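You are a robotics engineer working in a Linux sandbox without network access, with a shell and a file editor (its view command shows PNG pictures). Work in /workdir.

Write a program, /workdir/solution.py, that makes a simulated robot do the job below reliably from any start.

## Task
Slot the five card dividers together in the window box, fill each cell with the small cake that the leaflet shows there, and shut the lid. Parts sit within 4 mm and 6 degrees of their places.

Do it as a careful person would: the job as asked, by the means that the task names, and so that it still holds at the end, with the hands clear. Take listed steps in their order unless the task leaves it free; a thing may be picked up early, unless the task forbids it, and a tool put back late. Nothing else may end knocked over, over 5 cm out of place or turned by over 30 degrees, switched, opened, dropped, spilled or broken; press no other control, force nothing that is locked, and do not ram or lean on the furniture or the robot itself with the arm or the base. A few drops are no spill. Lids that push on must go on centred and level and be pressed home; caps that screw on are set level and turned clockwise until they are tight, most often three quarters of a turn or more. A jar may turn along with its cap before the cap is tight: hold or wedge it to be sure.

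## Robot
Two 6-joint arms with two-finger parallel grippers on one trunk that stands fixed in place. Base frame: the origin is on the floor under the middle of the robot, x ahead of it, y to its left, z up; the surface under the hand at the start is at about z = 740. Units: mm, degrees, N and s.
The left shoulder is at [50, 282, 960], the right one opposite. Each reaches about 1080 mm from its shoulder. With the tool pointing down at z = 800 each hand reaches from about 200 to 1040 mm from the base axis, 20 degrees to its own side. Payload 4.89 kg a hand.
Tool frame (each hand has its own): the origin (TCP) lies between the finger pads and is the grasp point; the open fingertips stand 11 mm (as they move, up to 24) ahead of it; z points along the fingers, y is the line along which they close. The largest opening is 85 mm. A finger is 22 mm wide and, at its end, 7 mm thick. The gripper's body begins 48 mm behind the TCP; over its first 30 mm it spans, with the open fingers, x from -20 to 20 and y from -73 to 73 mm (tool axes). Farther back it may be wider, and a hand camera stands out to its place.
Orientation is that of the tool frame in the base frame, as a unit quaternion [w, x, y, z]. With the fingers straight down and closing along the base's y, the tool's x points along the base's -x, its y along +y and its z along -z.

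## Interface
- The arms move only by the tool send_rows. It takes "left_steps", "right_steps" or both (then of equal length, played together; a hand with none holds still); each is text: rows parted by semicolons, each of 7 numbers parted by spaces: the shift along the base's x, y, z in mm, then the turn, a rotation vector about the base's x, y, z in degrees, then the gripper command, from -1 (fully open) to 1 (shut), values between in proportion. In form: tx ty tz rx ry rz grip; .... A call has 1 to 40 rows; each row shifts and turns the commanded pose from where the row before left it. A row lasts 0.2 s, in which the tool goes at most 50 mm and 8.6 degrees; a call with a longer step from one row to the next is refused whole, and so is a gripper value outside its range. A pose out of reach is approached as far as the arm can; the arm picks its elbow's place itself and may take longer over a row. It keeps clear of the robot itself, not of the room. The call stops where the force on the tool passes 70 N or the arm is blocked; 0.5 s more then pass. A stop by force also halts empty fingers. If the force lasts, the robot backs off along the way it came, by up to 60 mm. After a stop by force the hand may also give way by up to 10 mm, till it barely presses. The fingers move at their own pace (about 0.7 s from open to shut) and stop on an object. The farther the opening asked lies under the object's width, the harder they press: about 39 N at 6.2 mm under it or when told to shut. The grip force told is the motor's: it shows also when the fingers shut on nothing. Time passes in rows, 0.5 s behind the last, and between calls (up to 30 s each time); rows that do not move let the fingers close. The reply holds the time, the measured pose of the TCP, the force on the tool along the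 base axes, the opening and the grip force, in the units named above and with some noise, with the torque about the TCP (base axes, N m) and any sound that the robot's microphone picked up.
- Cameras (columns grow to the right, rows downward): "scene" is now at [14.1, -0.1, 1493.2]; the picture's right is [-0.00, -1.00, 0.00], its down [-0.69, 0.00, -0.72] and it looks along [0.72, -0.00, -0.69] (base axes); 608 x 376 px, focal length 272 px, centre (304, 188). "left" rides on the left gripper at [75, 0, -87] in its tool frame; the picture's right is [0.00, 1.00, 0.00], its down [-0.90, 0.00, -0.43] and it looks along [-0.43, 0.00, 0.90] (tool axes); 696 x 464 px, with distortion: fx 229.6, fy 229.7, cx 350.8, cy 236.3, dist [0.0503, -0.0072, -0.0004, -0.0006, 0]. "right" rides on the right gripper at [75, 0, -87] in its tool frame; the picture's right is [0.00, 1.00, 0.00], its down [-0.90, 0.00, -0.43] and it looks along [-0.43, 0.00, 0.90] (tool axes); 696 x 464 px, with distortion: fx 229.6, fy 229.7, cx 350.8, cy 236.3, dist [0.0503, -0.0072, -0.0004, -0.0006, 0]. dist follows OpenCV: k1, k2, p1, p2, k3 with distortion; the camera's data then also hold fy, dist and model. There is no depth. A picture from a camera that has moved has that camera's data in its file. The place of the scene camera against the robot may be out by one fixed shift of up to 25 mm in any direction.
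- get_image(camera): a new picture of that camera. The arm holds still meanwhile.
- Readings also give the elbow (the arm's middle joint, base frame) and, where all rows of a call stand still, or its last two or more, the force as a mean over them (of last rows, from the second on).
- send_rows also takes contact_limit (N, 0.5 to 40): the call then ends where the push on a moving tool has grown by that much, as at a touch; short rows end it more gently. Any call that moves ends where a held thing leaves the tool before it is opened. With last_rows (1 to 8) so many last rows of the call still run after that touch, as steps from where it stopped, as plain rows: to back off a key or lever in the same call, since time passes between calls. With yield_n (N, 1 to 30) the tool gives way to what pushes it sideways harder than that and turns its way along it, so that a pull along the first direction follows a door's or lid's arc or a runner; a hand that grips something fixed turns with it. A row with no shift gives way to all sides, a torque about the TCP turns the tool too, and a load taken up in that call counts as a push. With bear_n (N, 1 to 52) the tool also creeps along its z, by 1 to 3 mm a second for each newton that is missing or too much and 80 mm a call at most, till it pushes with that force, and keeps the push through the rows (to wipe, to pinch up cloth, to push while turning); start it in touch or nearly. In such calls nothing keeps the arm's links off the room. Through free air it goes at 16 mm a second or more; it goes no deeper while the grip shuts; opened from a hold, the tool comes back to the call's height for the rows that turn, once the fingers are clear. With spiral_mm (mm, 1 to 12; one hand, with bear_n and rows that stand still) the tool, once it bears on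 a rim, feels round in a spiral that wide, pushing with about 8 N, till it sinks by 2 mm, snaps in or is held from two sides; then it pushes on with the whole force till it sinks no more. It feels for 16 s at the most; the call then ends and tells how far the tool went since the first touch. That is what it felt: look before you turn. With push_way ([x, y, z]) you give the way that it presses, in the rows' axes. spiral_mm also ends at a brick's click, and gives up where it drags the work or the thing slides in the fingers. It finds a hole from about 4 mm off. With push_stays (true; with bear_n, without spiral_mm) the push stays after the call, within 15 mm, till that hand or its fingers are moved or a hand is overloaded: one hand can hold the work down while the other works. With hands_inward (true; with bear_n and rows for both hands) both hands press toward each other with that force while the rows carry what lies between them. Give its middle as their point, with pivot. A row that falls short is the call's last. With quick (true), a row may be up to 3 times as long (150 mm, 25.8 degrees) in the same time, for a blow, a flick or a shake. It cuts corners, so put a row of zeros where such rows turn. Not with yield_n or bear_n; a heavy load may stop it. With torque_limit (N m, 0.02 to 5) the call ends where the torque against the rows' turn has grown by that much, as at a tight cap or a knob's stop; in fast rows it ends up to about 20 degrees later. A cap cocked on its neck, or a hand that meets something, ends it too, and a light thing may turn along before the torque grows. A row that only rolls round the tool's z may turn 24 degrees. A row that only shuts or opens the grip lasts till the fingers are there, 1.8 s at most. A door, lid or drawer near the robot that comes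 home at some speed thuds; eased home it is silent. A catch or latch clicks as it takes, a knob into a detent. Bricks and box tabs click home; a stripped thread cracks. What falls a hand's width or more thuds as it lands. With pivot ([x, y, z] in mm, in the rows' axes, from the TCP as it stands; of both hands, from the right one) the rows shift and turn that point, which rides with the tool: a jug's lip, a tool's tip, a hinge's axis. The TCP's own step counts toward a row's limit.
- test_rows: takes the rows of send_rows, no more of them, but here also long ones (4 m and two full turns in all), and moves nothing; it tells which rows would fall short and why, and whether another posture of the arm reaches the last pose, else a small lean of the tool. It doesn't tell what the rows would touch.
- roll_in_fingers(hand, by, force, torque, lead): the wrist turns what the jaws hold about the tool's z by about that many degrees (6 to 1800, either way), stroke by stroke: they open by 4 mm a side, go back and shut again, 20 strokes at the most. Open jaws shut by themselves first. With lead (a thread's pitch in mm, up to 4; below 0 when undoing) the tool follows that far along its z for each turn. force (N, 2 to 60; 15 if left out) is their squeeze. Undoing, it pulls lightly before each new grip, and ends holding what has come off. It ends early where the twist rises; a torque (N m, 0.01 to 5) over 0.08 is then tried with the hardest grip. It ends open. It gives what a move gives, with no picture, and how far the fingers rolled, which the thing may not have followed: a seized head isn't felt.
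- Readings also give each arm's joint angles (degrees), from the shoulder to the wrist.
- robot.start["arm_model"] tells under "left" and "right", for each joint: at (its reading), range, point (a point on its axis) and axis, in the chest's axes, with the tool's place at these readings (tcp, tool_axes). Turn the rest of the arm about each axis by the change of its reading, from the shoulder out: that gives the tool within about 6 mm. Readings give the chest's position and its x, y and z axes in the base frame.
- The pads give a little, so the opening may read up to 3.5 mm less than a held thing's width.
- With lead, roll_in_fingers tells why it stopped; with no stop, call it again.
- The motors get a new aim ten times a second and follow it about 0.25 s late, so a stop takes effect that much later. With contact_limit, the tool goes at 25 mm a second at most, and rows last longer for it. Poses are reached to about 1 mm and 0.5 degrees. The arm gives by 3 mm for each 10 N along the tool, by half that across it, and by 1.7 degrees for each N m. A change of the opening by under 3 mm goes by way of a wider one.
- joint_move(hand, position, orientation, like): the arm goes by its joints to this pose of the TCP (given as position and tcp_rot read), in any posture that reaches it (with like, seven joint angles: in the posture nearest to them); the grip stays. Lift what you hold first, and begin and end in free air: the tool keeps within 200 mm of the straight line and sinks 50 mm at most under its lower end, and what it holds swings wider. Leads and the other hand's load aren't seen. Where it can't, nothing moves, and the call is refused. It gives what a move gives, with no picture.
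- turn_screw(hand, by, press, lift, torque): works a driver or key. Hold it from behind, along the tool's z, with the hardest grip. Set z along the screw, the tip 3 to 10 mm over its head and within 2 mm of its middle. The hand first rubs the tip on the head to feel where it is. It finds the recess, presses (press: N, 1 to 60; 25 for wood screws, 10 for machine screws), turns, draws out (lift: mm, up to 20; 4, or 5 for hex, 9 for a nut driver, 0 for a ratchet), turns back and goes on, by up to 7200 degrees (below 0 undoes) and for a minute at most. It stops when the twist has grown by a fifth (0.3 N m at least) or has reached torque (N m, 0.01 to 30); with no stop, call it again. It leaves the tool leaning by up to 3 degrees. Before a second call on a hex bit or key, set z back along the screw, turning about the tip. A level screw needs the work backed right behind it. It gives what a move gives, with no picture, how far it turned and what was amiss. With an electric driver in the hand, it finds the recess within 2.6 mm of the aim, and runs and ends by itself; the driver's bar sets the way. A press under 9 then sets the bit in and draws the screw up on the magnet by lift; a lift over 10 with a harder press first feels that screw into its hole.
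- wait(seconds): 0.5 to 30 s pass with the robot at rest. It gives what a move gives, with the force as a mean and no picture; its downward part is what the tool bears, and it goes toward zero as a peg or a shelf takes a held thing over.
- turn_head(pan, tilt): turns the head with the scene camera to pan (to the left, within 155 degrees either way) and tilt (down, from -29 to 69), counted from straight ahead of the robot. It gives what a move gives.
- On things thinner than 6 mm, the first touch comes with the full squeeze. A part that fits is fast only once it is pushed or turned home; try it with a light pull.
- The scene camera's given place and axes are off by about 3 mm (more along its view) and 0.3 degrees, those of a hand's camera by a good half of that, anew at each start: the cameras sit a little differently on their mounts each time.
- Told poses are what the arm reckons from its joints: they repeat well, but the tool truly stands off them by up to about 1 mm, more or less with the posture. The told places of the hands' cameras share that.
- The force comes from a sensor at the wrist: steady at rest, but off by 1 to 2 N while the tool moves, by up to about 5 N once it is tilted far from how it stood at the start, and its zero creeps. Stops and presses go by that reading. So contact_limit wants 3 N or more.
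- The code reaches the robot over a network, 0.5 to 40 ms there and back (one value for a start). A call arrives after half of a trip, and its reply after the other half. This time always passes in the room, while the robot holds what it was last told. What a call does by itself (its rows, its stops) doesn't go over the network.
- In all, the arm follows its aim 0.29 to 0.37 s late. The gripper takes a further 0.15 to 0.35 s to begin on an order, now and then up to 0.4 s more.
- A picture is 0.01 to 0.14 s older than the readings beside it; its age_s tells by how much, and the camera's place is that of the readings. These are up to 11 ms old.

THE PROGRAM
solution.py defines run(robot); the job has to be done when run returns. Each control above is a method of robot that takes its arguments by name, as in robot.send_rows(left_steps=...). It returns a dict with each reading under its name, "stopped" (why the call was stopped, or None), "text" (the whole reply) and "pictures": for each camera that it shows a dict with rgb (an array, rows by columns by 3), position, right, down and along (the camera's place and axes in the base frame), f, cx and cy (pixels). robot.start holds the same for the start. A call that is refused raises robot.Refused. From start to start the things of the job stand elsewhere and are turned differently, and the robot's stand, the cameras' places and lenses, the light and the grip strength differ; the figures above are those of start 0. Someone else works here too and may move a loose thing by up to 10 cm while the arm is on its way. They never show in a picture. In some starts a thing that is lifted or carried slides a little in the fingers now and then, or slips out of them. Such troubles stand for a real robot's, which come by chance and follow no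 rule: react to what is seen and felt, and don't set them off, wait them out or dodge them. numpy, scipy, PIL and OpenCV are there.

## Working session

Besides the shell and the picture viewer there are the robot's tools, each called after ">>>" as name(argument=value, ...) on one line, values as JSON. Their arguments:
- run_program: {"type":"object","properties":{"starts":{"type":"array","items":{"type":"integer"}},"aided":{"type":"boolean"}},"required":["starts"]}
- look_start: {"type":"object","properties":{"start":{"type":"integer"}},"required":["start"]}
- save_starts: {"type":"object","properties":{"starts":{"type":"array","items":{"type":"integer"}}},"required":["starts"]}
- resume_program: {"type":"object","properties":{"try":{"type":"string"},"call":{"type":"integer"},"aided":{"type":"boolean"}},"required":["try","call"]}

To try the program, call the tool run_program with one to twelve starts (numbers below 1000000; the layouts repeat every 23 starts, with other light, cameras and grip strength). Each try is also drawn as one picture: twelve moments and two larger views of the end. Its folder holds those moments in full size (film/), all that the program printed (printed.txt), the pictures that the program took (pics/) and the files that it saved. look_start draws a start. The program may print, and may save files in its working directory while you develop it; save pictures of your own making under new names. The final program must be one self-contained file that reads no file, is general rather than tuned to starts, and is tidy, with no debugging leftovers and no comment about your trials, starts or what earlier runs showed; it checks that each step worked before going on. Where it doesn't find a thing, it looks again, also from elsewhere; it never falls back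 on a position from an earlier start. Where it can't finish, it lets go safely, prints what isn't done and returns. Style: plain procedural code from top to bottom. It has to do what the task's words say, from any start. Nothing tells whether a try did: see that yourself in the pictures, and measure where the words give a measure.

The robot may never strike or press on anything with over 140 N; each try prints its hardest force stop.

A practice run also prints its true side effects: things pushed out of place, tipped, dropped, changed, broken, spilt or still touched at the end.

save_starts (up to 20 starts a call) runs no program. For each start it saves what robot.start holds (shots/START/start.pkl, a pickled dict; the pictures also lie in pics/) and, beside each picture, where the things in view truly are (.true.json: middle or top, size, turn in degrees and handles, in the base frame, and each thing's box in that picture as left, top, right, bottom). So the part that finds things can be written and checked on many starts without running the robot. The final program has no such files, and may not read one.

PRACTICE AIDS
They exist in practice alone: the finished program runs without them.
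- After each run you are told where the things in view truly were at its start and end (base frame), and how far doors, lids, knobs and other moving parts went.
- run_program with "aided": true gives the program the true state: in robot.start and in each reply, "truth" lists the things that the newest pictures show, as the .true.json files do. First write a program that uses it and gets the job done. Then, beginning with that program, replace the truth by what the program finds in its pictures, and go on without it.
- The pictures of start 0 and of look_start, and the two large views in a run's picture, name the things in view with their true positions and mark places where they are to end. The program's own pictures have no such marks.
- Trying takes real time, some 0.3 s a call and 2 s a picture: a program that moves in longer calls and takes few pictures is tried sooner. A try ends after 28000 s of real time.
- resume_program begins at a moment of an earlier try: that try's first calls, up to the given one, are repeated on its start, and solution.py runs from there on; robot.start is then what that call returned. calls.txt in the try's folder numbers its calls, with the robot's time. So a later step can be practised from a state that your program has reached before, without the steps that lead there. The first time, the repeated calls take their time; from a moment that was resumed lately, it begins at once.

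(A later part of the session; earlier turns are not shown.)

```bash
cd /workdir; cat dev/p0_head.py dev/p1_geom.py dev/p2_clear.py dev/p3_move.py
```

```text
"""Packs a window box: slots in five card dividers, sets ten small cakes as the leaflet shows, shuts the lid.

Lengths are in mm, angles in degrees, all in the robot's base frame unless said otherwise.
A tool pose is (x, y, z, yaw, pitch): the fingers always close along a level line, yaw turns the tool about the
vertical, and pitch leans it about the closing line (0 is straight down, positive points it away from its camera).
The box frame has x along the box, y toward the hinge and z up from the table's base frame zero.
"""
import cv2
import numpy as np
from scipy import ndimage, optimize
from scipy.spatial.transform import Rotation

TABLE_Z = 740.0
BOARD_Z = TABLE_Z + 12.0
FLOOR_Z = BOARD_Z + 2.5
RIM_Z = BOARD_Z + 46.0
BOARD_HALF = np.array([160.0, 360.0])
BOX_X, BOX_Y, WALL = 152.5, 63.5, 2.5
LID_LENGTH, LID_SKIRT, LID_OPEN = 131.0, 19.0, 127.0
LONG_CARD, SHORT_CARD, CARD_HEIGHT, CARD_THICK = 298.0, 120.0, 28.0, 3.0
SLOTS = (-90.0, -30.0, 30.0, 90.0)
CAKE_HEIGHT, CAKE_RADIUS = 38.0, 21.5
KINDS = ("steamed", "sesame", "coconut", "chocolate", "yam")
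SIDE = {"left": 1.0, "right": -1.0}
OTHER = {"left": "right", "right": "left"}
UP = np.array([0.0, 0.0, 1.0])
RING = np.stack([np.cos(np.arange(24) * np.pi / 12), np.sin(np.arange(24) * np.pi / 12), np.zeros(24)], 1)

state = {}


class Trouble(Exception):
    """A step did not work."""


# ---------------------------------------------------------------- geometry

def turn_z(angle):
    c, s = np.cos(np.radians(angle)), np.sin(np.radians(angle))
    return np.array([[c, -s, 0.0], [s, c, 0.0], [0.0, 0.0, 1.0]])


def heading(angle):
    return turn_z(angle)[:, 0]


def wrap(angle):
    return (angle + 180.0) % 360.0 - 180.0


def to_world(frame, points):
    """Points of a level frame (x, y, yaw) in the base frame."""
    return np.asarray(points, float) @ turn_z(frame[2]).T + [frame[0], frame[1], 0.0]


def to_frame(frame, points):
    return (np.asarray(points, float) - [frame[0], frame[1], 0.0]) @ turn_z(frame[2])


def into_frames(frames, points):
    """The x and y of points (columns) in each of many level frames (rows)."""
    offset = np.asarray(points, float)[None, :, :2] - frames[:, None, :2]
    c, s = np.cos(np.radians(frames[:, 2:])), np.sin(np.radians(frames[:, 2:]))
    return np.stack([c * offset[..., 0] + s * offset[..., 1], c * offset[..., 1] - s * offset[..., 0]], -1)


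def out_of_frames(frames, points):
    """The base frame's x and y of points (columns) that are given in each of many level frames (rows)."""
    x, y = np.asarray(points, float).T[:2]
    c, s = np.cos(np.radians(frames[:, 2:])), np.sin(np.radians(frames[:, 2:]))
    return np.stack([frames[:, :1] + c * x - s * y, frames[:, 1:2] + s * x + c * y], -1)


def outside(points, low, high):
    """How far level points lie outside a rectangle; negative inside it."""
    beyond = np.maximum(np.subtract(low, points), np.subtract(points, high))
    return np.linalg.norm(np.maximum(beyond, 0.0), axis=-1) + np.minimum(beyond.max(-1), 0.0)


def combinations(*choices):
    """Every way to take one of each, as rows."""
    return np.stack(np.meshgrid(*choices, indexing="ij"), -1).reshape(-1, len(choices)).astype(float)


def tool_axes(poses):
    """Rotation matrices, whose columns are the tool's axes, of one tool pose or of many."""
    yaw, pitch = np.radians(np.asarray(poses)[..., 3]), np.radians(np.asarray(poses)[..., 4])
    cy, sy, cp, sp = np.cos(yaw), np.sin(yaw), np.cos(pitch), np.sin(pitch)
    x = np.stack([-cy * cp, -sy * cp, -sp], -1)
    y = np.stack([-sy, cy, 0.0 * cy], -1)
    z = np.stack([cy * sp, sy * sp, -cp], -1)
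    return np.stack([x, y, z], -1)


def raised(pose, height):
    return np.asarray(pose, float) + [0.0, 0.0, height, 0.0, 0.0]


def backed(pose, distance):
    """The pose drawn back along the fingers."""
    pose = np.array(pose, float)
    pose[..., :3] -= tool_axes(pose)[..., 2] * distance
    return pose


def between(waypoints, step=12.0, turn=5.0):
    """Poses along straight lines through the waypoints, the first one included."""
    poses = [np.array(waypoints[:1], float)]
    for a, b in zip(waypoints[:-1], waypoints[1:]):
        change = np.asarray(b, float) - a
        count = int(max(1, np.ceil(np.linalg.norm(change[:3]) / step), np.ceil(np.linalg.norm(change[3:]) / turn)))
        poses.append(a + change * np.linspace(0, 1, count + 1)[1:, None])
    return np.vstack(poses)


# ---------------------------------------------------------------- the arms' reach

SHOULDER_X, SHOULDER_Y, SHOULDER_Z = 60.0, 420.0, 960.0
UPPER_ARM, FOREARM, WRIST_ASIDE, WRIST_LINK, WRIST_TO_TCP = 425.0, 392.0, 134.0, 100.0, 242.0


def arm_shape(hand, poses):
    """How the arm stands at tool poses: spare reach, wrist roll, nearness to a straight wrist, joint places."""
    poses = np.atleast_2d(poses)
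    axes = tool_axes(poses)
    shoulder = np.array([SHOULDER_X, SIDE[hand] * SHOULDER_Y, SHOULDER_Z])
    wrist = poses[:, :3] - WRIST_TO_TCP * axes[:, :, 2]
    away = wrist - shoulder
    radius = np.maximum(np.hypot(away[:, 0], away[:, 1]), WRIST_ASIDE + 1.0)
    swing = np.arctan2(away[:, 1], away[:, 0]) + SIDE[hand] * np.arcsin(WRIST_ASIDE / radius)
    outward = np.stack([np.cos(swing), np.sin(swing), 0.0 * swing], -1)
    across = np.stack([-np.sin(swing), np.cos(swing), 0.0 * swing], -1)
    link = np.cross(axes[:, :, 2], across)
    bend = np.linalg.norm(link, axis=1)
    link /= np.maximum(bend, 1e-6)[:, None]
    inner = wrist - WRIST_LINK * link
    forearm_end = inner + SIDE[hand] * (WRIST_ASIDE - 7.0) * across
    out, up = ((inner - shoulder) * outward).sum(1), inner[:, 2] - SHOULDER_Z
    span = np.hypot(out, up)
    cosine = np.clip((UPPER_ARM ** 2 + span ** 2 - FOREARM ** 2) / (2 * UPPER_ARM * span), -1, 1)
    rise = np.arctan2(up, out) + np.arccos(cosine)
    elbow = shoulder + UPPER_ARM * (np.cos(rise)[:, None] * outward + np.sin(rise)[:, None] * [0, 0, 1.0])
    roll = np.degrees(np.arctan2((axes[:, :, 1] * -link).sum(1), -(axes[:, :, 0] * link).sum(1)))
    roll += 360.0 * np.round((poses[:, 3] - np.degrees(swing) - roll) / 360.0)
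    return {"spare": UPPER_ARM + FOREARM - span, "span": span, "roll": roll, "bend": bend, "link_up": link[:, 2],
            "link_out": (link * outward).sum(1), "wrist": wrist, "inner": inner, "forearm_end": forearm_end,
            "elbow": elbow}


def reachable(hand, poses, spare=6.0):
    shape = arm_shape(hand, poses)
    return ((shape["spare"] > spare) & (shape["span"] > 260.0) & (abs(shape["roll"]) < 166.0)
            & (shape["bend"] > 0.45) & (shape["link_out"] > -0.2))


# ---------------------------------------------------------------- clearance

def tip_lead(width):
    """How far the fingertips stand ahead of the TCP at this opening."""
    return np.sqrt(57.0 ** 2 - (width / 2 - 6.0) ** 2) - 33.0


def hand_balls(width):
    """The hand as balls (x, y, z, radius) in the tool frame."""
    tip, half, balls = tip_lead(width), width / 2, []
    for side in (-1, 1):
        for x in (-7.7, 0.0, 7.7):
            balls += [(x, side * (half + 3.2), tip - back, 3.5) for back in (3.2, 10, 18, 26, 34)]
        for x in (-2.5, 2.5):
            balls += [(x, side * (half + 6), tip - back, 6) for back in (11, 20, 29, 37)]
        for x in (-6.0, 6.0):
            balls += [(x, side * (half + 18), tip - 54, 14), (x, side * (0.5 * half + 36), tip / 2 - 64, 15)]
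        balls += [(0, side * 52, -80, 21), (0, side * 22, -69, 21)]
    balls += [(0, 0, z, 42) for z in (-110, -145, -180)] + [(-42, 0, -105, 24), (48, 0, -115, 22)]
    balls += [(88, y, z, 24) for y in (-10, 10) for z in (-82, -116)]
    return np.array(balls, float)


def block(frame, middle, half, lean=0.0):
    """An obstacle: a cuboid given in a level frame and leaned about that frame's x."""
    axes = turn_z(frame[2]) @ Rotation.from_euler("x", -lean, degrees=True).as_matrix()
    return to_world(frame, middle), axes, np.array(half, float)


def lid_point(x, along, above, angle):
    """A point of the lid in the box frame: so far from the hinge along the lid and so far outside its top."""
    c, s = np.cos(np.radians(angle)), np.sin(np.radians(angle))
    x, along, above = np.broadcast_arrays(x, along, above)
    return np.stack([x, BOX_Y - along * c + above * s, RIM_Z + 1.0 + along * s + above * c], -1)


def lid_blocks(box, angle):
    middle, side = LID_LENGTH / 2, LID_SKIRT / 2
    return [block(box, lid_point(0, middle, 0, angle), (BOX_X + 4, middle, 2), angle),
            block(box, lid_point(0, LID_LENGTH - 1, 1 - side, angle), (BOX_X + 4, 2, side + 1), angle),
            block(box, lid_point(BOX_X + 2, middle, 1 - side, angle), (2, middle, side + 1), angle),
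            block(box, lid_point(-BOX_X - 2, middle, 1 - side, angle), (2, middle, side + 1), angle)]


def wall_blocks(box):
    return [block(box, middle, half) for side in (-1, 1) for middle, half in (
        ((0, side * (BOX_Y - WALL / 2), RIM_Z - 23), (BOX_X, WALL / 2, 23)),
        ((side * (BOX_X - WALL / 2), 0, RIM_Z - 23), (WALL / 2, BOX_Y, 23)))]


def seat(card, box):
    """The frame of a card that sits in the box."""
    return np.array([*to_world(box, (card["slot"], 0, 0))[:2], box[2] + (90.0 if card["length"] == SHORT_CARD else 0)])


def cakes_at(*places):
    return [cake for cake in state["cakes"] if cake["where"] in places]


def cards_at(*places):
    return [card for card in state["cards"] if card["where"] in places]


def cake_blocks(cake, half):
    return [block((*cake["middle"][:2], yaw), (0, 0, cake["middle"][2]), (half, half, half + 2)) for yaw in (0.0, 45.0)]


def box_blocks():
    """The walls of the box and the cards in it."""
    return wall_blocks(state["box"]) + [block(seat(card, state["box"]) + card["off"], (0, 0, FLOOR_Z + 14),
                                              (card["length"] / 2, 1.5, 14)) for card in cards_at("box")]


def room_blocks():
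    """The robot's own base, the leaflet and the wall behind the table, and the wall on its left with the door's lever.

    The table stands in that corner, so the walls are reckoned from the board, and kept wide of until it is found.
    """
    corner = (*state["board"][:2], 0.0) if "board" in state else (780.0, -80.0, 0.0)
    return [block(np.zeros(3), (0, 0, 480), (320, 600, 480)), block(corner, (665, 0, 900), (300, 900, 400)),
            block(corner, (-200, 875, 1000), (900, 200, 700)), block(corner, (-300, 660, 1045), (85, 58, 30))]


def obstacles(skip=(), box=None):
    """All that is known to stand on the table, but for the things in skip ("box", "lid", "table" or records)."""
    def kept(thing):
        return not any(thing is other or (isinstance(thing, str) and thing == other) for other in skip)

    blocks = []
    box = state.get("box") if box is None else box
    if kept("table"):
        blocks += room_blocks() + [block(np.zeros(3), (1100, 0, TABLE_Z - 50), (560, 900, 50))]
        if "board" in state:
            blocks.append(block(state["board"], (0, 0, TABLE_Z), (*BOARD_HALF, BOARD_Z - TABLE_Z)))
    if box is not None and kept("box"):
        blocks.append(block(box, (0, 0, RIM_Z - 23), (BOX_X, BOX_Y, 23)))
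    if box is not None and kept("lid"):
        blocks += lid_blocks(box, state["lid"])
    for card in state["cards"]:
        if kept(card) and card["where"] == "rack":
            blocks.append(block(card["frame"], (0, 0, BOARD_Z + 14), (card["length"] / 2, 3, 14)))
        if kept("table") and card["where"] != "rack":
            blocks.append(block(card["frame"], (0, 0, BOARD_Z + 5), (card["length"] / 2, 8, 5)))
    for cake in filter(kept, cakes_at("table", "astray")):
        blocks += cake_blocks(cake, 19.0)
    return blocks


def gaps(points, radii, blocks):
    """Least distance from balls (rows: poses, columns: balls) to the obstacles, for each row."""
    least = np.full(points.shape[0], 1e3)
    low, high = points.min((0, 1)) - 110.0, points.max((0, 1)) + 110.0
    for middle, axes, half in blocks:
        extent = abs(axes) @ half
        if np.any(middle + extent < low) or np.any(middle - extent > high):
            continue
        beyond = abs((points - middle) @ axes) - half
        distance = np.linalg.norm(np.maximum(beyond, 0), axis=-1) + np.minimum(beyond.max(-1), 0)
        least = np.minimum(least, (distance - radii).min(1))
    return least


def clearance(hand, poses, width, blocks, load=None):
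    """Room between the obstacles and the hand, its load (balls in the tool frame) and the wrist, at each pose."""
    poses = np.atleast_2d(poses)
    balls = hand_balls(width) if load is None else np.vstack([hand_balls(width), load])
    points = poses[:, None, :3] + balls[:, :3] @ tool_axes(poses).transpose(0, 2, 1)
    shape = arm_shape(hand, poses)
    wrist, inner, end, elbow = (shape[name] for name in ("wrist", "inner", "forearm_end", "elbow"))
    arm = np.stack([wrist, 1.25 * wrist - 0.25 * inner, inner, (inner + end) / 2, end,
                    *(end + part * (elbow - end) for part in (0.15, 0.3, 0.5, 1.0))], 1)
    radii = np.append(balls[:, 3], [62, 50, 66, 50, 66, 54, 50, 50, 70])
    return gaps(np.concatenate([points, arm], 1), radii, blocks)


def room_along(hand, paths, widths, blocks):
    """The least clearance along each path (rows: paths, columns: poses); -1000 where the arm does not reach."""
    paths = np.asarray(paths, float)
    room = np.full(len(paths), -1e3)
    rows = np.flatnonzero(reachable(hand, paths.reshape(-1, 5), 8.0).reshape(paths.shape[:2]).all(1))
    room[rows] = 1e3
    for column, width in enumerate(np.broadcast_to(widths, paths.shape[1])):
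        rows = rows[room[rows] > 0.0]
        if len(rows):
            room[rows] = np.minimum(room[rows], clearance(hand, paths[rows, column], width, blocks))
    return room


# ---------------------------------------------------------------- moving

def measured(hand):
    """The TCP's place and axes as last read."""
    reading = state["reading"]
    w, x, y, z = reading[hand + "_tcp_rot"]
    return np.array(reading[hand + "_position"], float), Rotation.from_quat([x, y, z, w]).as_matrix()


def take_measured_pose(hand):
    """Notes where the tool stands as the pose from which it goes on, with the yaw that the wrist is wound to."""
    place, axes = measured(hand)
    yaw = np.degrees(np.arctan2(-axes[0, 1], axes[1, 1]))
    pose = np.array([*place, yaw, np.degrees(np.arctan2(axes[:, 2] @ heading(yaw), -axes[2, 2]))])
    pose[3] -= 360.0 * round(arm_shape(hand, pose)["roll"][0] / 360.0)
    state["pose"][hand] = pose


def begin(robot):
    state.clear()
    state.update(robot=robot, reading=robot.start, pose={}, width={}, load={}, held={}, mount={}, white={},
                 lid=LID_OPEN, cards=[], cakes=[], kinds=[])
    for hand in SIDE:
        state["width"][hand] = 85.0
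        state["load"][hand] = state["held"][hand] = None
        state["mount"][hand] = np.zeros(3)
        take_measured_pose(hand)


def send(hand, steps, **options):
    """Plays rows of shifts and turns with the hand's opening. Returns why the robot stopped short, or None."""
    command = float(np.clip(1.0 - state["width"][hand] / 42.5, -1.0, 1.0))
    rows = "; ".join(" ".join("%.4f" % value for value in (*step, command)) for step in steps)
    state["reading"] = state["robot"].send_rows(**{hand + "_steps": rows}, **options)
    return state["reading"]["stopped"]


def rest(hand):
    """Lets a moment pass and reads the hand anew. Returns why the robot stopped short, or None."""
    return send(hand, np.zeros((1, 6)))


def play(hand, poses, **options):
    """One row for each pose. Returns why the robot stopped short, or None."""
    for first in range(0, len(poses), 40):
        (place, axes), steps = measured(hand), []
        for pose in poses[first:first + 40]:
            steps.append([*(pose[:3] - place), *Rotation.from_matrix(tool_axes(pose) @ axes.T).as_rotvec(degrees=True)])
            place, axes = pose[:3], tool_axes(pose)
        stop = send(hand, steps, **options)
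        state["pose"][hand] = np.array(pose, float)
        if not stop and (np.linalg.norm(measured(hand)[0] - place) > 7.0 or np.linalg.norm(measured(hand)[1] - axes) > 0.04):
            stop = "it fell short"
        if stop:
            take_measured_pose(hand)
            return stop
    return None


def grip_force(hand):
    return state["reading"][hand + "_grip_force"]


def opening(hand):
    return state["reading"][hand + "_gripper_width"]


def push_on(hand):
    return np.array(state["reading"][hand + "_contact_force"], float)


def glide(hand, waypoints, step=40.0, turn=6.5):
    """Goes through the waypoints on straight lines; a stop on the way is trouble."""
    poses = between([state["pose"][hand], *waypoints], step, turn)[1:]
    stop = play(hand, poses)
    if stop:
        raise Trouble("the %s hand was stopped: %s" % (hand, stop))


def feel(hand, goal, limit, step=2.0):
    """Creeps to the goal or to a touch. Tells whether it touched."""
    return play(hand, between([state["pose"][hand], goal], step, 1.0)[1:], contact_limit=limit) is not None


def set_opening(hand, width):
    """Moves the fingers and waits till they rest."""
    calm, needed = 0, 2 if width < state["width"][hand] else 1
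    state["width"][hand] = width
    for _ in range(8):
        stop = rest(hand)
        calm = calm + 1 if not stop and (abs(opening(hand) - width) < 1.6 or grip_force(hand) > 0.6) else 0
        if calm == needed:
            break


def within_reach(hand, pose, spare=15.0):
    """The pose, drawn toward the shoulder as far as the arm needs."""
    pose = np.array(pose, float)
    inward = np.array([SHOULDER_X, SIDE[hand] * SHOULDER_Y]) - pose[:2]
    for _ in range(4):
        pose[:2] += inward / np.linalg.norm(inward) * max(0.0, spare - arm_shape(hand, pose)["spare"][0]) * 1.15
    return pose


def ways_round(start, goal):
    """Chains of poses between two of one height that lead round the box and its lid, or in over its front wall."""
    box, ahead = state["box"], -BOX_Y - 50.0
    porch, chains = (to_frame(box, goal[:3])[0], ahead, goal[2]), []
    for side in (-1, 1):
        front, back = [(side * (BOX_X + 100.0), y, goal[2]) for y in (ahead, 240.0)]
        chains += [[front], [back], [back, front], [front, back], [front, porch], [back, front, porch]]
    return [np.column_stack([to_world(box, chain), np.linspace(start[3:], goal[3:], len(chain) + 1)[1:]])
            for chain in [[porch]] + chains]


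def carrying_cost(waypoints):
    """Things are best carried low, by a short way, and as little as can be over the box."""
    places = between(waypoints, 10.0, 1e3)[:, :3]
    over_box = outside(to_frame(state["box"], places)[:, :2], (-BOX_X, -BOX_Y), (BOX_X, BOX_Y)) < 20.0
    return len(places) + 6.0 * over_box.sum() + 0.5 * places[:, 2].max()


def plan_route(hand, start, goal, width, blocks, load=None):
    """Waypoints from start to goal through free air, as low as is safe; None if there are none."""
    ends = clearance(hand, [start, goal], width, blocks, load)

    def spare(waypoints, first, last):
        """The room to spare over a margin that grows from what the two ends have."""
        poses = between(waypoints, 15.0, 6.0)
        if not reachable(hand, poses[1:], 3.0).all():
            return -1e3
        way = np.append(0.0, np.cumsum(np.linalg.norm(np.diff(poses * [1, 1, 1, 2, 2], axis=0), axis=1)))
        room = clearance(hand, poses, width, blocks, load)
        margin = np.minimum(24.0, np.minimum(first + 0.2 * way, last + 0.2 * (way[-1] - way)))
        return np.min(room - margin) if room.min() > min(5.0, ends.min() - 1.0) else -1e3

    def way_up(pose, room, height):
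        rise = max(0.0, height - pose[2])
        tops = [raised(pose, rise), backed(pose, rise / max(0.5, np.cos(np.radians(pose[4]))))]
        tops += [tops[0] + [*(20.0 + 0.4 * rise) * heading(yaw), 0, 0] for yaw in range(0, 360, 45)]
        return best_of([within_reach(hand, top) for top in tops], lambda top: spare([pose, top], room, 24.0))[0]

    def routes():
        yield [goal]
        for height in (830, 860, 890, 930, 970, 1010, 1060, 1120):
            up, down = way_up(start, ends[0], height), way_up(goal, ends[1], height)
            yield [up, down, goal]
            yield [up, *(within_reach(hand, [*via[:4], 0.0], 40.0) for via in (up, down)), down, goal]
            if load is not None and height < 950:
                yield from ([up, *chain, down, goal] for chain in ways_round(up, down))

    choices = routes() if load is None else sorted(routes(), key=lambda route: carrying_cost([start, *route]))
    route, left = best_of(choices, lambda route: spare([start, *route], *ends))
    return route if left > -1e3 else None


def best_of(choices, spare):
    """The first choice with next to no lack of room, else the one that lacks least; and its room to spare."""
    best = (None, -1e9)
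    for choice in choices:
        best = max(best, (choice, spare(choice)), key=lambda pair: pair[1])
        if best[1] > -2.5:
            break
    return best


def rest_pose(hand):
    return np.array([330.0, SIDE[hand] * 400.0, 1140.0, 0.0, 0.0])


def travel(hand, goal, width=None, skip=(), alone=True):
    """Goes to the goal round all known things, with the other hand out of the way."""
    other = OTHER[hand]
    if alone and np.linalg.norm(state["pose"][other] - rest_pose(other)) > 20.0:
        travel(other, rest_pose(other), alone=False)
    start, goal = state["pose"][hand], np.asarray(goal, float)
    widest = state["width"][hand] if width is None else max(width, state["width"][hand])
    route = plan_route(hand, start, goal, widest, obstacles(skip), state["load"][hand])
    if route is None:
        raise Trouble("the %s hand finds no way to %s" % (hand, np.round(goal)))
    if width is not None:
        state["width"][hand] = width
    poses, corner = [], start
    for via in route:
        if np.linalg.norm(via - corner) > 0.01:
            poses += [*between([corner, via], 40.0, 6.8)[1:], via]
        corner = via
    stop = play(hand, poses or [goal])
    if stop:
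        raise Trouble("the %s hand was stopped: %s" % (hand, stop))
    if np.linalg.norm(measured(hand)[0] - goal[:3]) > 1.5:
        glide(hand, [goal, goal])
```

```bash
cd /workdir; cat dev/p4_see.py dev/p5_find.py
```

```text
# ---------------------------------------------------------------- pictures

def project(view, points):
    """Pixels (column, row) of points; what lies behind the camera or far outside its view goes to (-99, -99)."""
    local = (np.asarray(points, float) - view["place"]) @ view["axes"]
    depth = np.maximum(local[..., 2], 1e-3)
    x, y = local[..., 0] / depth, local[..., 1] / depth
    square = np.minimum(x * x + y * y, 4.0)
    k1, k2, p1, p2, k3 = view["dist"]
    gain = 1.0 + square * (k1 + square * (k2 + square * k3))
    bent = np.stack([x * gain + 2 * p1 * x * y + p2 * (square + 2 * x * x),
                     y * gain + 2 * p2 * x * y + p1 * (square + 2 * y * y)], -1)
    return np.where(square[..., None] < 4.0, bent * view["focal"] + view["centre"], -99.0)


def sample(image, pixels):
    """The image's values between its pixels; zero outside it."""
    flat = np.asarray(pixels, np.float32).reshape(-1, 2)
    grid = np.resize(flat, (len(flat) // 1000 + 1, min(len(flat), 1000), 2))
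    values = cv2.remap(image, grid, None, cv2.INTER_LINEAR)
    return values.reshape(-1, *image.shape[2:])[:len(flat)].reshape(*np.shape(pixels)[:-1], *image.shape[2:])


def rays(view, pixels):
    """Unit directions from the camera through these pixels."""
    (fx, fy), (cx, cy) = view["focal"], view["centre"]
    lens = np.array([[fx, 0, cx], [0, fy, cy], [0, 0, 1.0]])
    flat = cv2.undistortPoints(np.reshape(pixels, (-1, 1, 2)).astype(float), lens, view["dist"])[:, 0]
    directions = np.column_stack([flat, np.ones(len(flat))]) @ view["axes"].T
    return directions / np.linalg.norm(directions, axis=1, keepdims=True)


def outline(view, points):
    """A mask of the convex body with these corners."""
    mask = np.zeros(view["rgb"].shape[:2], np.uint8)
    pixels = project(view, points).reshape(-1, 2)
    pixels = pixels[pixels[:, 0] != -99.0]
    if len(pixels) > 2:
        cv2.fillConvexPoly(mask, cv2.convexHull(np.round(pixels).astype(np.int32)), 1)
    return mask > 0


def make_view(hand, shot, tool, width):
    """A hand camera's picture with its geometry, and a mask of what the gripper leaves free."""
    place, axes = tool
    view = {"hand": hand, "rgb": np.asarray(shot["rgb"], np.float32), "tool": tool, "told": np.array(shot["position"]),
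            "place": np.array(shot["position"]) + axes @ state["mount"][hand], "dist": np.array(shot["dist"], float),
            "axes": np.array([shot["right"], shot["down"], shot["along"]]).T,
            "focal": np.array([shot["f"], shot["fy"]]), "centre": np.array([shot["cx"], shot["cy"]]) - 0.5}
    tip, hidden = tip_lead(width), np.zeros(view["rgb"].shape[:2], bool)
    for side in (-1, 1):
        pad = combinations((-13, 13), side * np.array([width / 2 - 1, width / 2 + 10]), (tip + 1, tip - 40))
        link = combinations((-16, 16), side * np.array([width / 2, width / 2 + 20]), (tip - 30, tip - 45))
        root = combinations((-20, 20), side * np.array([10.0, 76.0]), (-58, -66))
        hidden |= outline(view, place + pad @ axes.T) | outline(view, place + np.vstack([link, root]) @ axes.T)
    hidden[378:] = True
    view["free"] = (~hidden).astype(np.float32)
    view["grey"] = cv2.GaussianBlur(view["rgb"].mean(2) / 170.0, (0, 0), 0.6)
    return view


def edge(start, end, bright, spacing=2.0):
    """Pairs of points along a straight edge: on its bright side and on its dark side."""
    start, end = np.asarray(start, float), np.asarray(end, float)
    points = np.linspace(start, end, max(2, int(np.linalg.norm(end - start) / spacing)))
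    return np.stack([points + bright, points - bright], 1)


def contrast(view, pairs, level=0.2):
    """For each pair of points, how much brighter the first is, levelling off toward 1; 0 where they are hidden."""
    pixels = project(view, pairs)
    grey = sample(view["grey"], pixels)
    step = grey[..., 0] - grey[..., 1]
    return step / (abs(step) + level) * (sample(view["free"], pixels).min(-1) > 0.99)


def climb(score, start, steps, rounds=2, precision=0.02):
    """The nearest peak of a function, found with a simplex whose first steps are given."""
    start, steps = np.asarray(start, float), np.asarray(steps, float)
    best = np.zeros(len(start))
    for size in 0.4 ** np.arange(rounds):
        simplex = best + size * np.vstack([np.zeros(len(start)), np.eye(len(start))])
        best = optimize.minimize(lambda x: -score(start + x * steps), best, method="Nelder-Mead",
                                 options={"initial_simplex": simplex, "xatol": precision, "fatol": 1.0}).x
    return start + best * steps


def calibrate_camera(hand, views):
    """Finds where the camera truly sits, from the edges of the open finger pads, and what white looks like to it."""
    near, far, tip, root, pairs = 9.5, -10.5, 10.3, -24.9, []
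    for side in (-1, 1):
        face, rubber, back = side * 42.5, side * 45.3, side * 50.5
        pairs += [edge((near, rubber, tip - 2), (near, rubber, root + 2), (0, side * 0.45, 0), 1.5),
                  edge((near, rubber + side, root), (near, back - side, root), (0, 0, 0.6), 0.4),
                  edge((near, back, tip - 22), (near, back, root + 2), (0, -side * 0.45, 0), 1.5),
                  edge((near, face + side, tip), (near, back - side, tip), (0, 0, 0.8), 0.4),
                  edge((near - 2, face, tip), (far + 3, face, tip), (0, -side * 0.5, 0), 1.5),
                  edge((far, face, tip - 4), (far, face, root + 4), (0, -side * 0.6, 0), 1.5)]
    view = dict(views[0], grey=np.max([view["grey"] for view in views], 0), free=np.ones_like(views[0]["free"]))
    place, axes = view["tool"]
    pads = place + np.vstack(pairs) @ axes.T

    def score(shift):
        return contrast(dict(view, place=view["told"] + axes @ shift), pads).mean()

    shifts = combinations(np.arange(-5, 6), np.arange(-5, 6), np.arange(-6, 7, 2))
    state["mount"][hand] = climb(score, max(shifts, key=score), [0.7] * 3, 3)
    table, seen = combinations(np.arange(640, 1100, 10), np.arange(-500, 500, 10), [TABLE_Z]), []
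    for view in views:
        view["place"] = view["told"] + view["tool"][1] @ state["mount"][hand]
        pixels = project(view, table)
        seen.append(sample(view["rgb"], pixels)[sample(view["free"], pixels) > 0.99])
    seen = np.vstack(seen)
    seen = seen[seen.sum(1) > np.percentile(seen.sum(1), 30)]
    blueness = seen[:, 2] / (seen[:, 0] + 1.0)
    state["white"][hand] = np.median(seen[abs(blueness / np.percentile(blueness, 75) - 1.0) < 0.2], 0)


def ramp(values, zero, one):
    return np.clip((values - zero) / (one - zero), 0.0, 1.0)


def tones(view):
    """Red and blue against green, and light, for each pixel: as logarithms that are zero on the white table."""
    if "tones" not in view:
        logs = np.log((cv2.GaussianBlur(view["rgb"], (0, 0), 0.6) + 6.0) / (state["white"][view["hand"]] + 6.0))
        view["tones"] = np.float32([logs[..., 0] - logs[..., 1], logs[..., 2] - logs[..., 1], logs.mean(2)])
    return view["tones"]


def colour(view, name):
    """For each pixel, how well it has the colour of a kind of cake, of the lid, the board, the cards or white."""
    if name not in view:
        red, blue, light = tones(view)
        rules = {
            "steamed": ((red, 0.15, 0.3), (red - blue, 0.06, 0.16), (blue - 0.4 * light, 0.02, 0.14),
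                        (blue, -0.08, 0.02), (light + 2.2 * red, -0.25, 0.0)),
            "sesame": ((-blue - 1.6 * red, 0.06, 0.15), (blue, -0.24, -0.38), (red, 0.07, 0.14)),
            "coconut": ((red, -0.04, -0.18), (blue, -0.12, -0.3)),
            "chocolate": ((light, -0.6, -0.85), (red, 0.1, 0.17), (blue + 0.9 * red, 0.03, 0.12),
                          (blue, 0.16, 0.08), (light + 2.2 * red, 0.0, -0.2)),
            "yam": ((blue, 0.12, 0.3), (blue - red, -0.08, 0.04), (red, 0.04, 0.12)),
            "lid": ((red, -0.02, -0.1), (blue, 0.03, 0.12), (light, -0.25, -0.45)),
            "board": ((blue, -0.15, -0.23), (red, 0.08, 0.15), (-blue - 1.6 * red, 0.15, 0.06)),
            "card": ((blue + 0.9 * red, 0.1, 0.03), (red, 0.1, 0.17), (light, -0.7, -0.95)),
            "white": ((abs(red), 0.14, 0.08), (abs(blue + 0.04), 0.18, 0.1), (light, -0.95, -0.7))}
        view[name] = np.min([ramp(*rule) for rule in rules[name]], 0) * view["free"]
    return view[name]


def share(views, name, points):
    """How much of a colour the views show at these points, as a mean over those that see them."""
    total, count = 0.0, 0.3
    for view in views:
        pixels = project(view, points)
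        total, count = total + sample(colour(view, name), pixels), count + sample(view["free"], pixels)
    return total / count


# ---------------------------------------------------------------- finding the board, the box and the cards

def raster(height, pitch):
    """Points of a level grid over the table."""
    x, y = np.meshgrid(np.arange(560.0, 1150.0, pitch), np.arange(-640.0, 640.0, pitch), indexing="ij")
    return np.stack([x, y, np.full_like(x, height)], -1)


def mean_grey(views, points):
    """The brightness at these points as a mean over the views that see them, the nearer ones counting more."""
    total, count = 0.0, 1e-6
    for view in views:
        pixels = project(view, points)
        weight = sample(view["free"], pixels) * (300.0 / np.linalg.norm(points - view["place"], axis=-1)) ** 3
        total, count = total + weight * sample(view["grey"], pixels), count + weight
    return np.float32(total / count)


def best_place(probes, yaws, pitch):
    """The level frame in which the probes (a map over the raster, points of the frame) add up to the most."""
    margin, best = int(440 / pitch), (-1e9, None)
    padded = [np.pad(np.float32(values), margin) for values, _ in probes]
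    rows, columns = probes[0][0].shape
    for yaw in yaws:
        total = np.zeros((rows, columns), np.float32)
        for values, (_, points) in zip(padded, probes):
            for row, column, _ in np.round(to_world((0, 0, yaw), points) / pitch).astype(int) + margin:
                total += values[row:row + rows, column:column + columns] / len(points)
        if total.max() > best[0]:
            best = (total.max(), np.array([*raster(0, pitch).reshape(-1, 3)[total.argmax(), :2], yaw]))
    return best[1]


def find_board(views):
    """The wooden board's frame, or None."""
    points = raster(BOARD_Z, 3.0)
    wood, square = share(views, "board", points), RING[:, :2] / abs(RING[:, :2]).max(1, keepdims=True)
    inner, outer = (np.pad(square * (BOARD_HALF + margin), ((0, 0), (0, 1))) for margin in (-12.0, 12.0))
    guess = best_place([(wood, inner), (-wood, outer)], np.arange(-10.0, 11.0, 2.0), 3.0)
    near = outside(to_frame(guess, points)[..., :2], -BOARD_HALF, BOARD_HALF) < 25.0
    points = points[ndimage.binary_opening(wood > 0.55, iterations=2) & near]
    if len(points) < 5000:
        return None
    middle, size, yaw = cv2.minAreaRect(np.float32(points[:, :2]))
    return np.array([*middle, yaw - 90.0 * round(yaw / 90.0)]) if np.allclose(sorted(size), 2 * BOARD_HALF, 0, 25) else None


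def rim_pairs():
    """Both edges of the bright top of each wall of the box."""
    pairs = []
    for side in (-1, 1):
        for depth, inward in ((0.0, -1.2), (WALL, 1.2)):
            x, y = side * (BOX_X - depth), side * (BOX_Y - depth)
            pairs += [edge((8 - BOX_X, y, RIM_Z), (BOX_X - 8, y, RIM_Z), (0, side * inward, 0), 6.0),
                      edge((x, 8 - BOX_Y, RIM_Z), (x, BOX_Y - 8, RIM_Z), (side * inward, 0, 0), 3.0)]
    return np.vstack(pairs)


def fit_frame(views, pairs, guess, spread, turn):
    """The level frame near the guess in which the edges show best, and how well they show (0 to 1)."""
    def scores(frames):
        points = np.array([to_world(frame, pairs) for frame in frames])
        far = np.linalg.norm(np.subtract(frames, guess)[:, :2], axis=1) / spread
        return np.mean([contrast(view, points).mean(1) for view in views], 0) - 0.015 * far ** 2

    frame = np.array(guess, float)
    steps = np.arange(-spread, spread + 0.1, 1.0)
    turns = np.arange(-turn, turn + 0.01, 0.5)
    for _ in range(2):
        across = [frame + [*(step * heading(frame[2] + 90)[:2]), change] for step in steps for change in turns]
        frame = across[np.argmax(scores(across))]
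        along = [frame + step * heading(frame[2]) for step in steps]
        frame = along[np.argmax(scores(along))]
        steps, turns = np.arange(-2.0, 2.1, 1.0), np.array([-0.4, 0.0, 0.4])
    frame = climb(lambda frame: scores([frame])[0], frame, (0.7, 0.7, 0.25), 2, 0.05)
    seen = np.mean([sample(view["free"], project(view, to_world(frame, pairs[:, 0]))).mean() for view in views])
    return frame, scores([frame])[0] / max(seen, 0.3)


def facing(views, point, distance):
    """The views that show this point from no farther than that over the table."""
    return [view for view in views if np.hypot(*(view["place"][:2] - point[:2])) < distance
            and sample(view["free"], project(view, [point]))[0] > 0.5]


def find_box(views):
    """The box's frame, from its dark lid frame and then from its rim, or None."""
    lengthwise, probes = np.linspace(-145, 145, 15), []
    for bar in (lid_point(lengthwise, 6.0, 0.0, state["lid"]), lid_point(lengthwise, 126.0, -5.0, state["lid"])):
        probes.append((share(views, "lid", raster(bar[0, 2], 3.0)), bar))
    for along in (40.0, 70.0, 100.0):
        ends = lid_point([-BOX_X, BOX_X], along, -4.0, state["lid"])
        probes.append((0.3 * share(views, "lid", raster(ends[0, 2], 3.0)), ends))
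    probes.append((share(views, "white", raster(RIM_Z, 3.0)), combinations(np.linspace(-140, 140, 5), (-50, 0, 50), [0])))
    guess = best_place(probes, np.arange(-180.0, 180.0, 2.5), 3.0)
    near = facing(views, np.array([*guess[:2], RIM_Z]), 330.0)
    box, quality = fit_frame(near, rim_pairs(), guess, 12.0, 4.0) if near else (None, 0.0)
    return box if quality > 0.1 else None


def card_pairs(length, top, ends=True):
    """Both edges of an upright card's bright top, and the ends of its dark face."""
    pairs = []
    for side in (-1, 1):
        y = side * CARD_THICK / 2
        pairs.append(edge((3 - length / 2, y, top), (length / 2 - 3, y, top), (0, -side * 1.2, 0), length / 30))
        if ends:
            x = side * length / 2
            pairs.append(edge((x, 0, top - 2), (x, 0, top - 20), (side * 1.3, 0, 0), 1.0))
    return np.vstack(pairs)


def find_cards(views):
    """The five dividers in their rack, the long one first, or none."""
    top = BOARD_Z + CARD_HEIGHT
    places = [(0.0, 0.0, LONG_CARD)] + [(-75.0, -38.0 * count, SHORT_CARD) for count in range(1, 5)]
    grey = mean_grey(views, raster(top, 1.5))
    ridges = np.clip((grey - cv2.GaussianBlur(grey, (0, 0), 2.0)) * 15.0, -0.6, 0.6)
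    lines = np.vstack([combinations(np.arange(5 - length / 2, length / 2, 10) + x, [y], [0]) for x, y, length in places])
    faces = share(views, "card", raster(top - 8, 1.5))
    yaws = [state["board"][2] + quarter + change for quarter in (0, 90, 180, -90) for change in (-0.7, 0.0, 0.7)]
    rack, cards = best_place([(ridges + 0.5 * faces, lines)], yaws, 1.5), []
    near = facing(views, to_world(rack, (-75.0, -76.0, top)), 400.0)
    if not near:
        return []
    rack, quality = fit_frame(near, np.vstack([card_pairs(length, top) + [x, y, 0] for x, y, length in places]),
                              rack, 14.0, 1.0)
    for (x, y, length), slot in zip(places, (0.0, *SLOTS)):
        frame = np.array([*to_world(rack, (x, y, 0))[:2], rack[2]])
        cards.append({"frame": frame, "length": length, "slot": slot, "off": np.zeros(3), "proud": 0.0,
                      "where": "rack"})
    return cards if quality > 0.05 else []


# ---------------------------------------------------------------- reading the leaflet

PRINTED = {"steamed": (0.16, 0.12, -0.06), "sesame": (0.17, -0.37, -0.09), "coconut": (-0.06, 0.0, 0.1),
           "chocolate": (0.04, 0.05, -0.56), "yam": (0.06, 0.26, -0.16)}  # red and blue against green, and light


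def leaflet_panels(view):
    """The dark four-cornered pictures that the view shows at the back of the table, upright and squared up."""
    y, z = np.meshgrid(np.arange(560.0, -560.0, -1.5), np.arange(960.0, 640.0, -1.5))
    x = state["board"][0] + 387.0 + 0.35 * (z - TABLE_Z)
    picture = sample(view["rgb"], project(view, np.stack([x, y, z], -1)))
    grey, panels = cv2.GaussianBlur(picture.mean(2), (0, 0), 1.0), []
    dark = ndimage.binary_fill_holes(grey < 0.66 * ndimage.grey_closing(grey, 71))
    dark = ndimage.binary_opening(dark, np.ones((13, 13)))
    for contour in cv2.findContours(np.uint8(dark), cv2.RETR_EXTERNAL, cv2.CHAIN_APPROX_NONE)[0]:
        contour = np.float32(contour[:, 0])
        corners = contour[np.argmax(contour @ np.array([(-1, -1), (1, -1), (1, 1), (-1, 1)]).T, 0)]
        if max(1500.0, 0.85 * cv2.contourArea(contour)) < cv2.contourArea(corners) < 9000.0:
            warp = cv2.getPerspectiveTransform(corners, np.float32([(0, 0), (155, 0), (155, 68), (0, 68)]))
            panels.append(cv2.warpPerspective(picture, warp, (155, 68)))
    return panels


def read_panel(panel):
    """How badly a picture matches a packed box (hinge at the top), and the kind of cake in each of its cells."""
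    logs = np.log(panel + 6.0) - np.log(np.median(panel, (0, 1)) + 6.0)
    tones = np.stack([logs[..., 0] - logs[..., 1], logs[..., 2] - logs[..., 1], logs.mean(2)], -1)
    cells = np.array([tones[row - 7:row + 8, column - 7:column + 8].mean((0, 1))
                      for column in range(17, 155, 31) for row in (17, 51)])
    misses = np.linalg.norm((cells[:, None] - np.array([PRINTED[kind] for kind in KINDS])) * (1.5, 1, 0.7), axis=-1)
    kinds = [KINDS[index] for index in misses.argmin(1)]
    return misses.min(1).mean() if all(kinds.count(kind) == 2 for kind in KINDS) else 1e3, kinds
```

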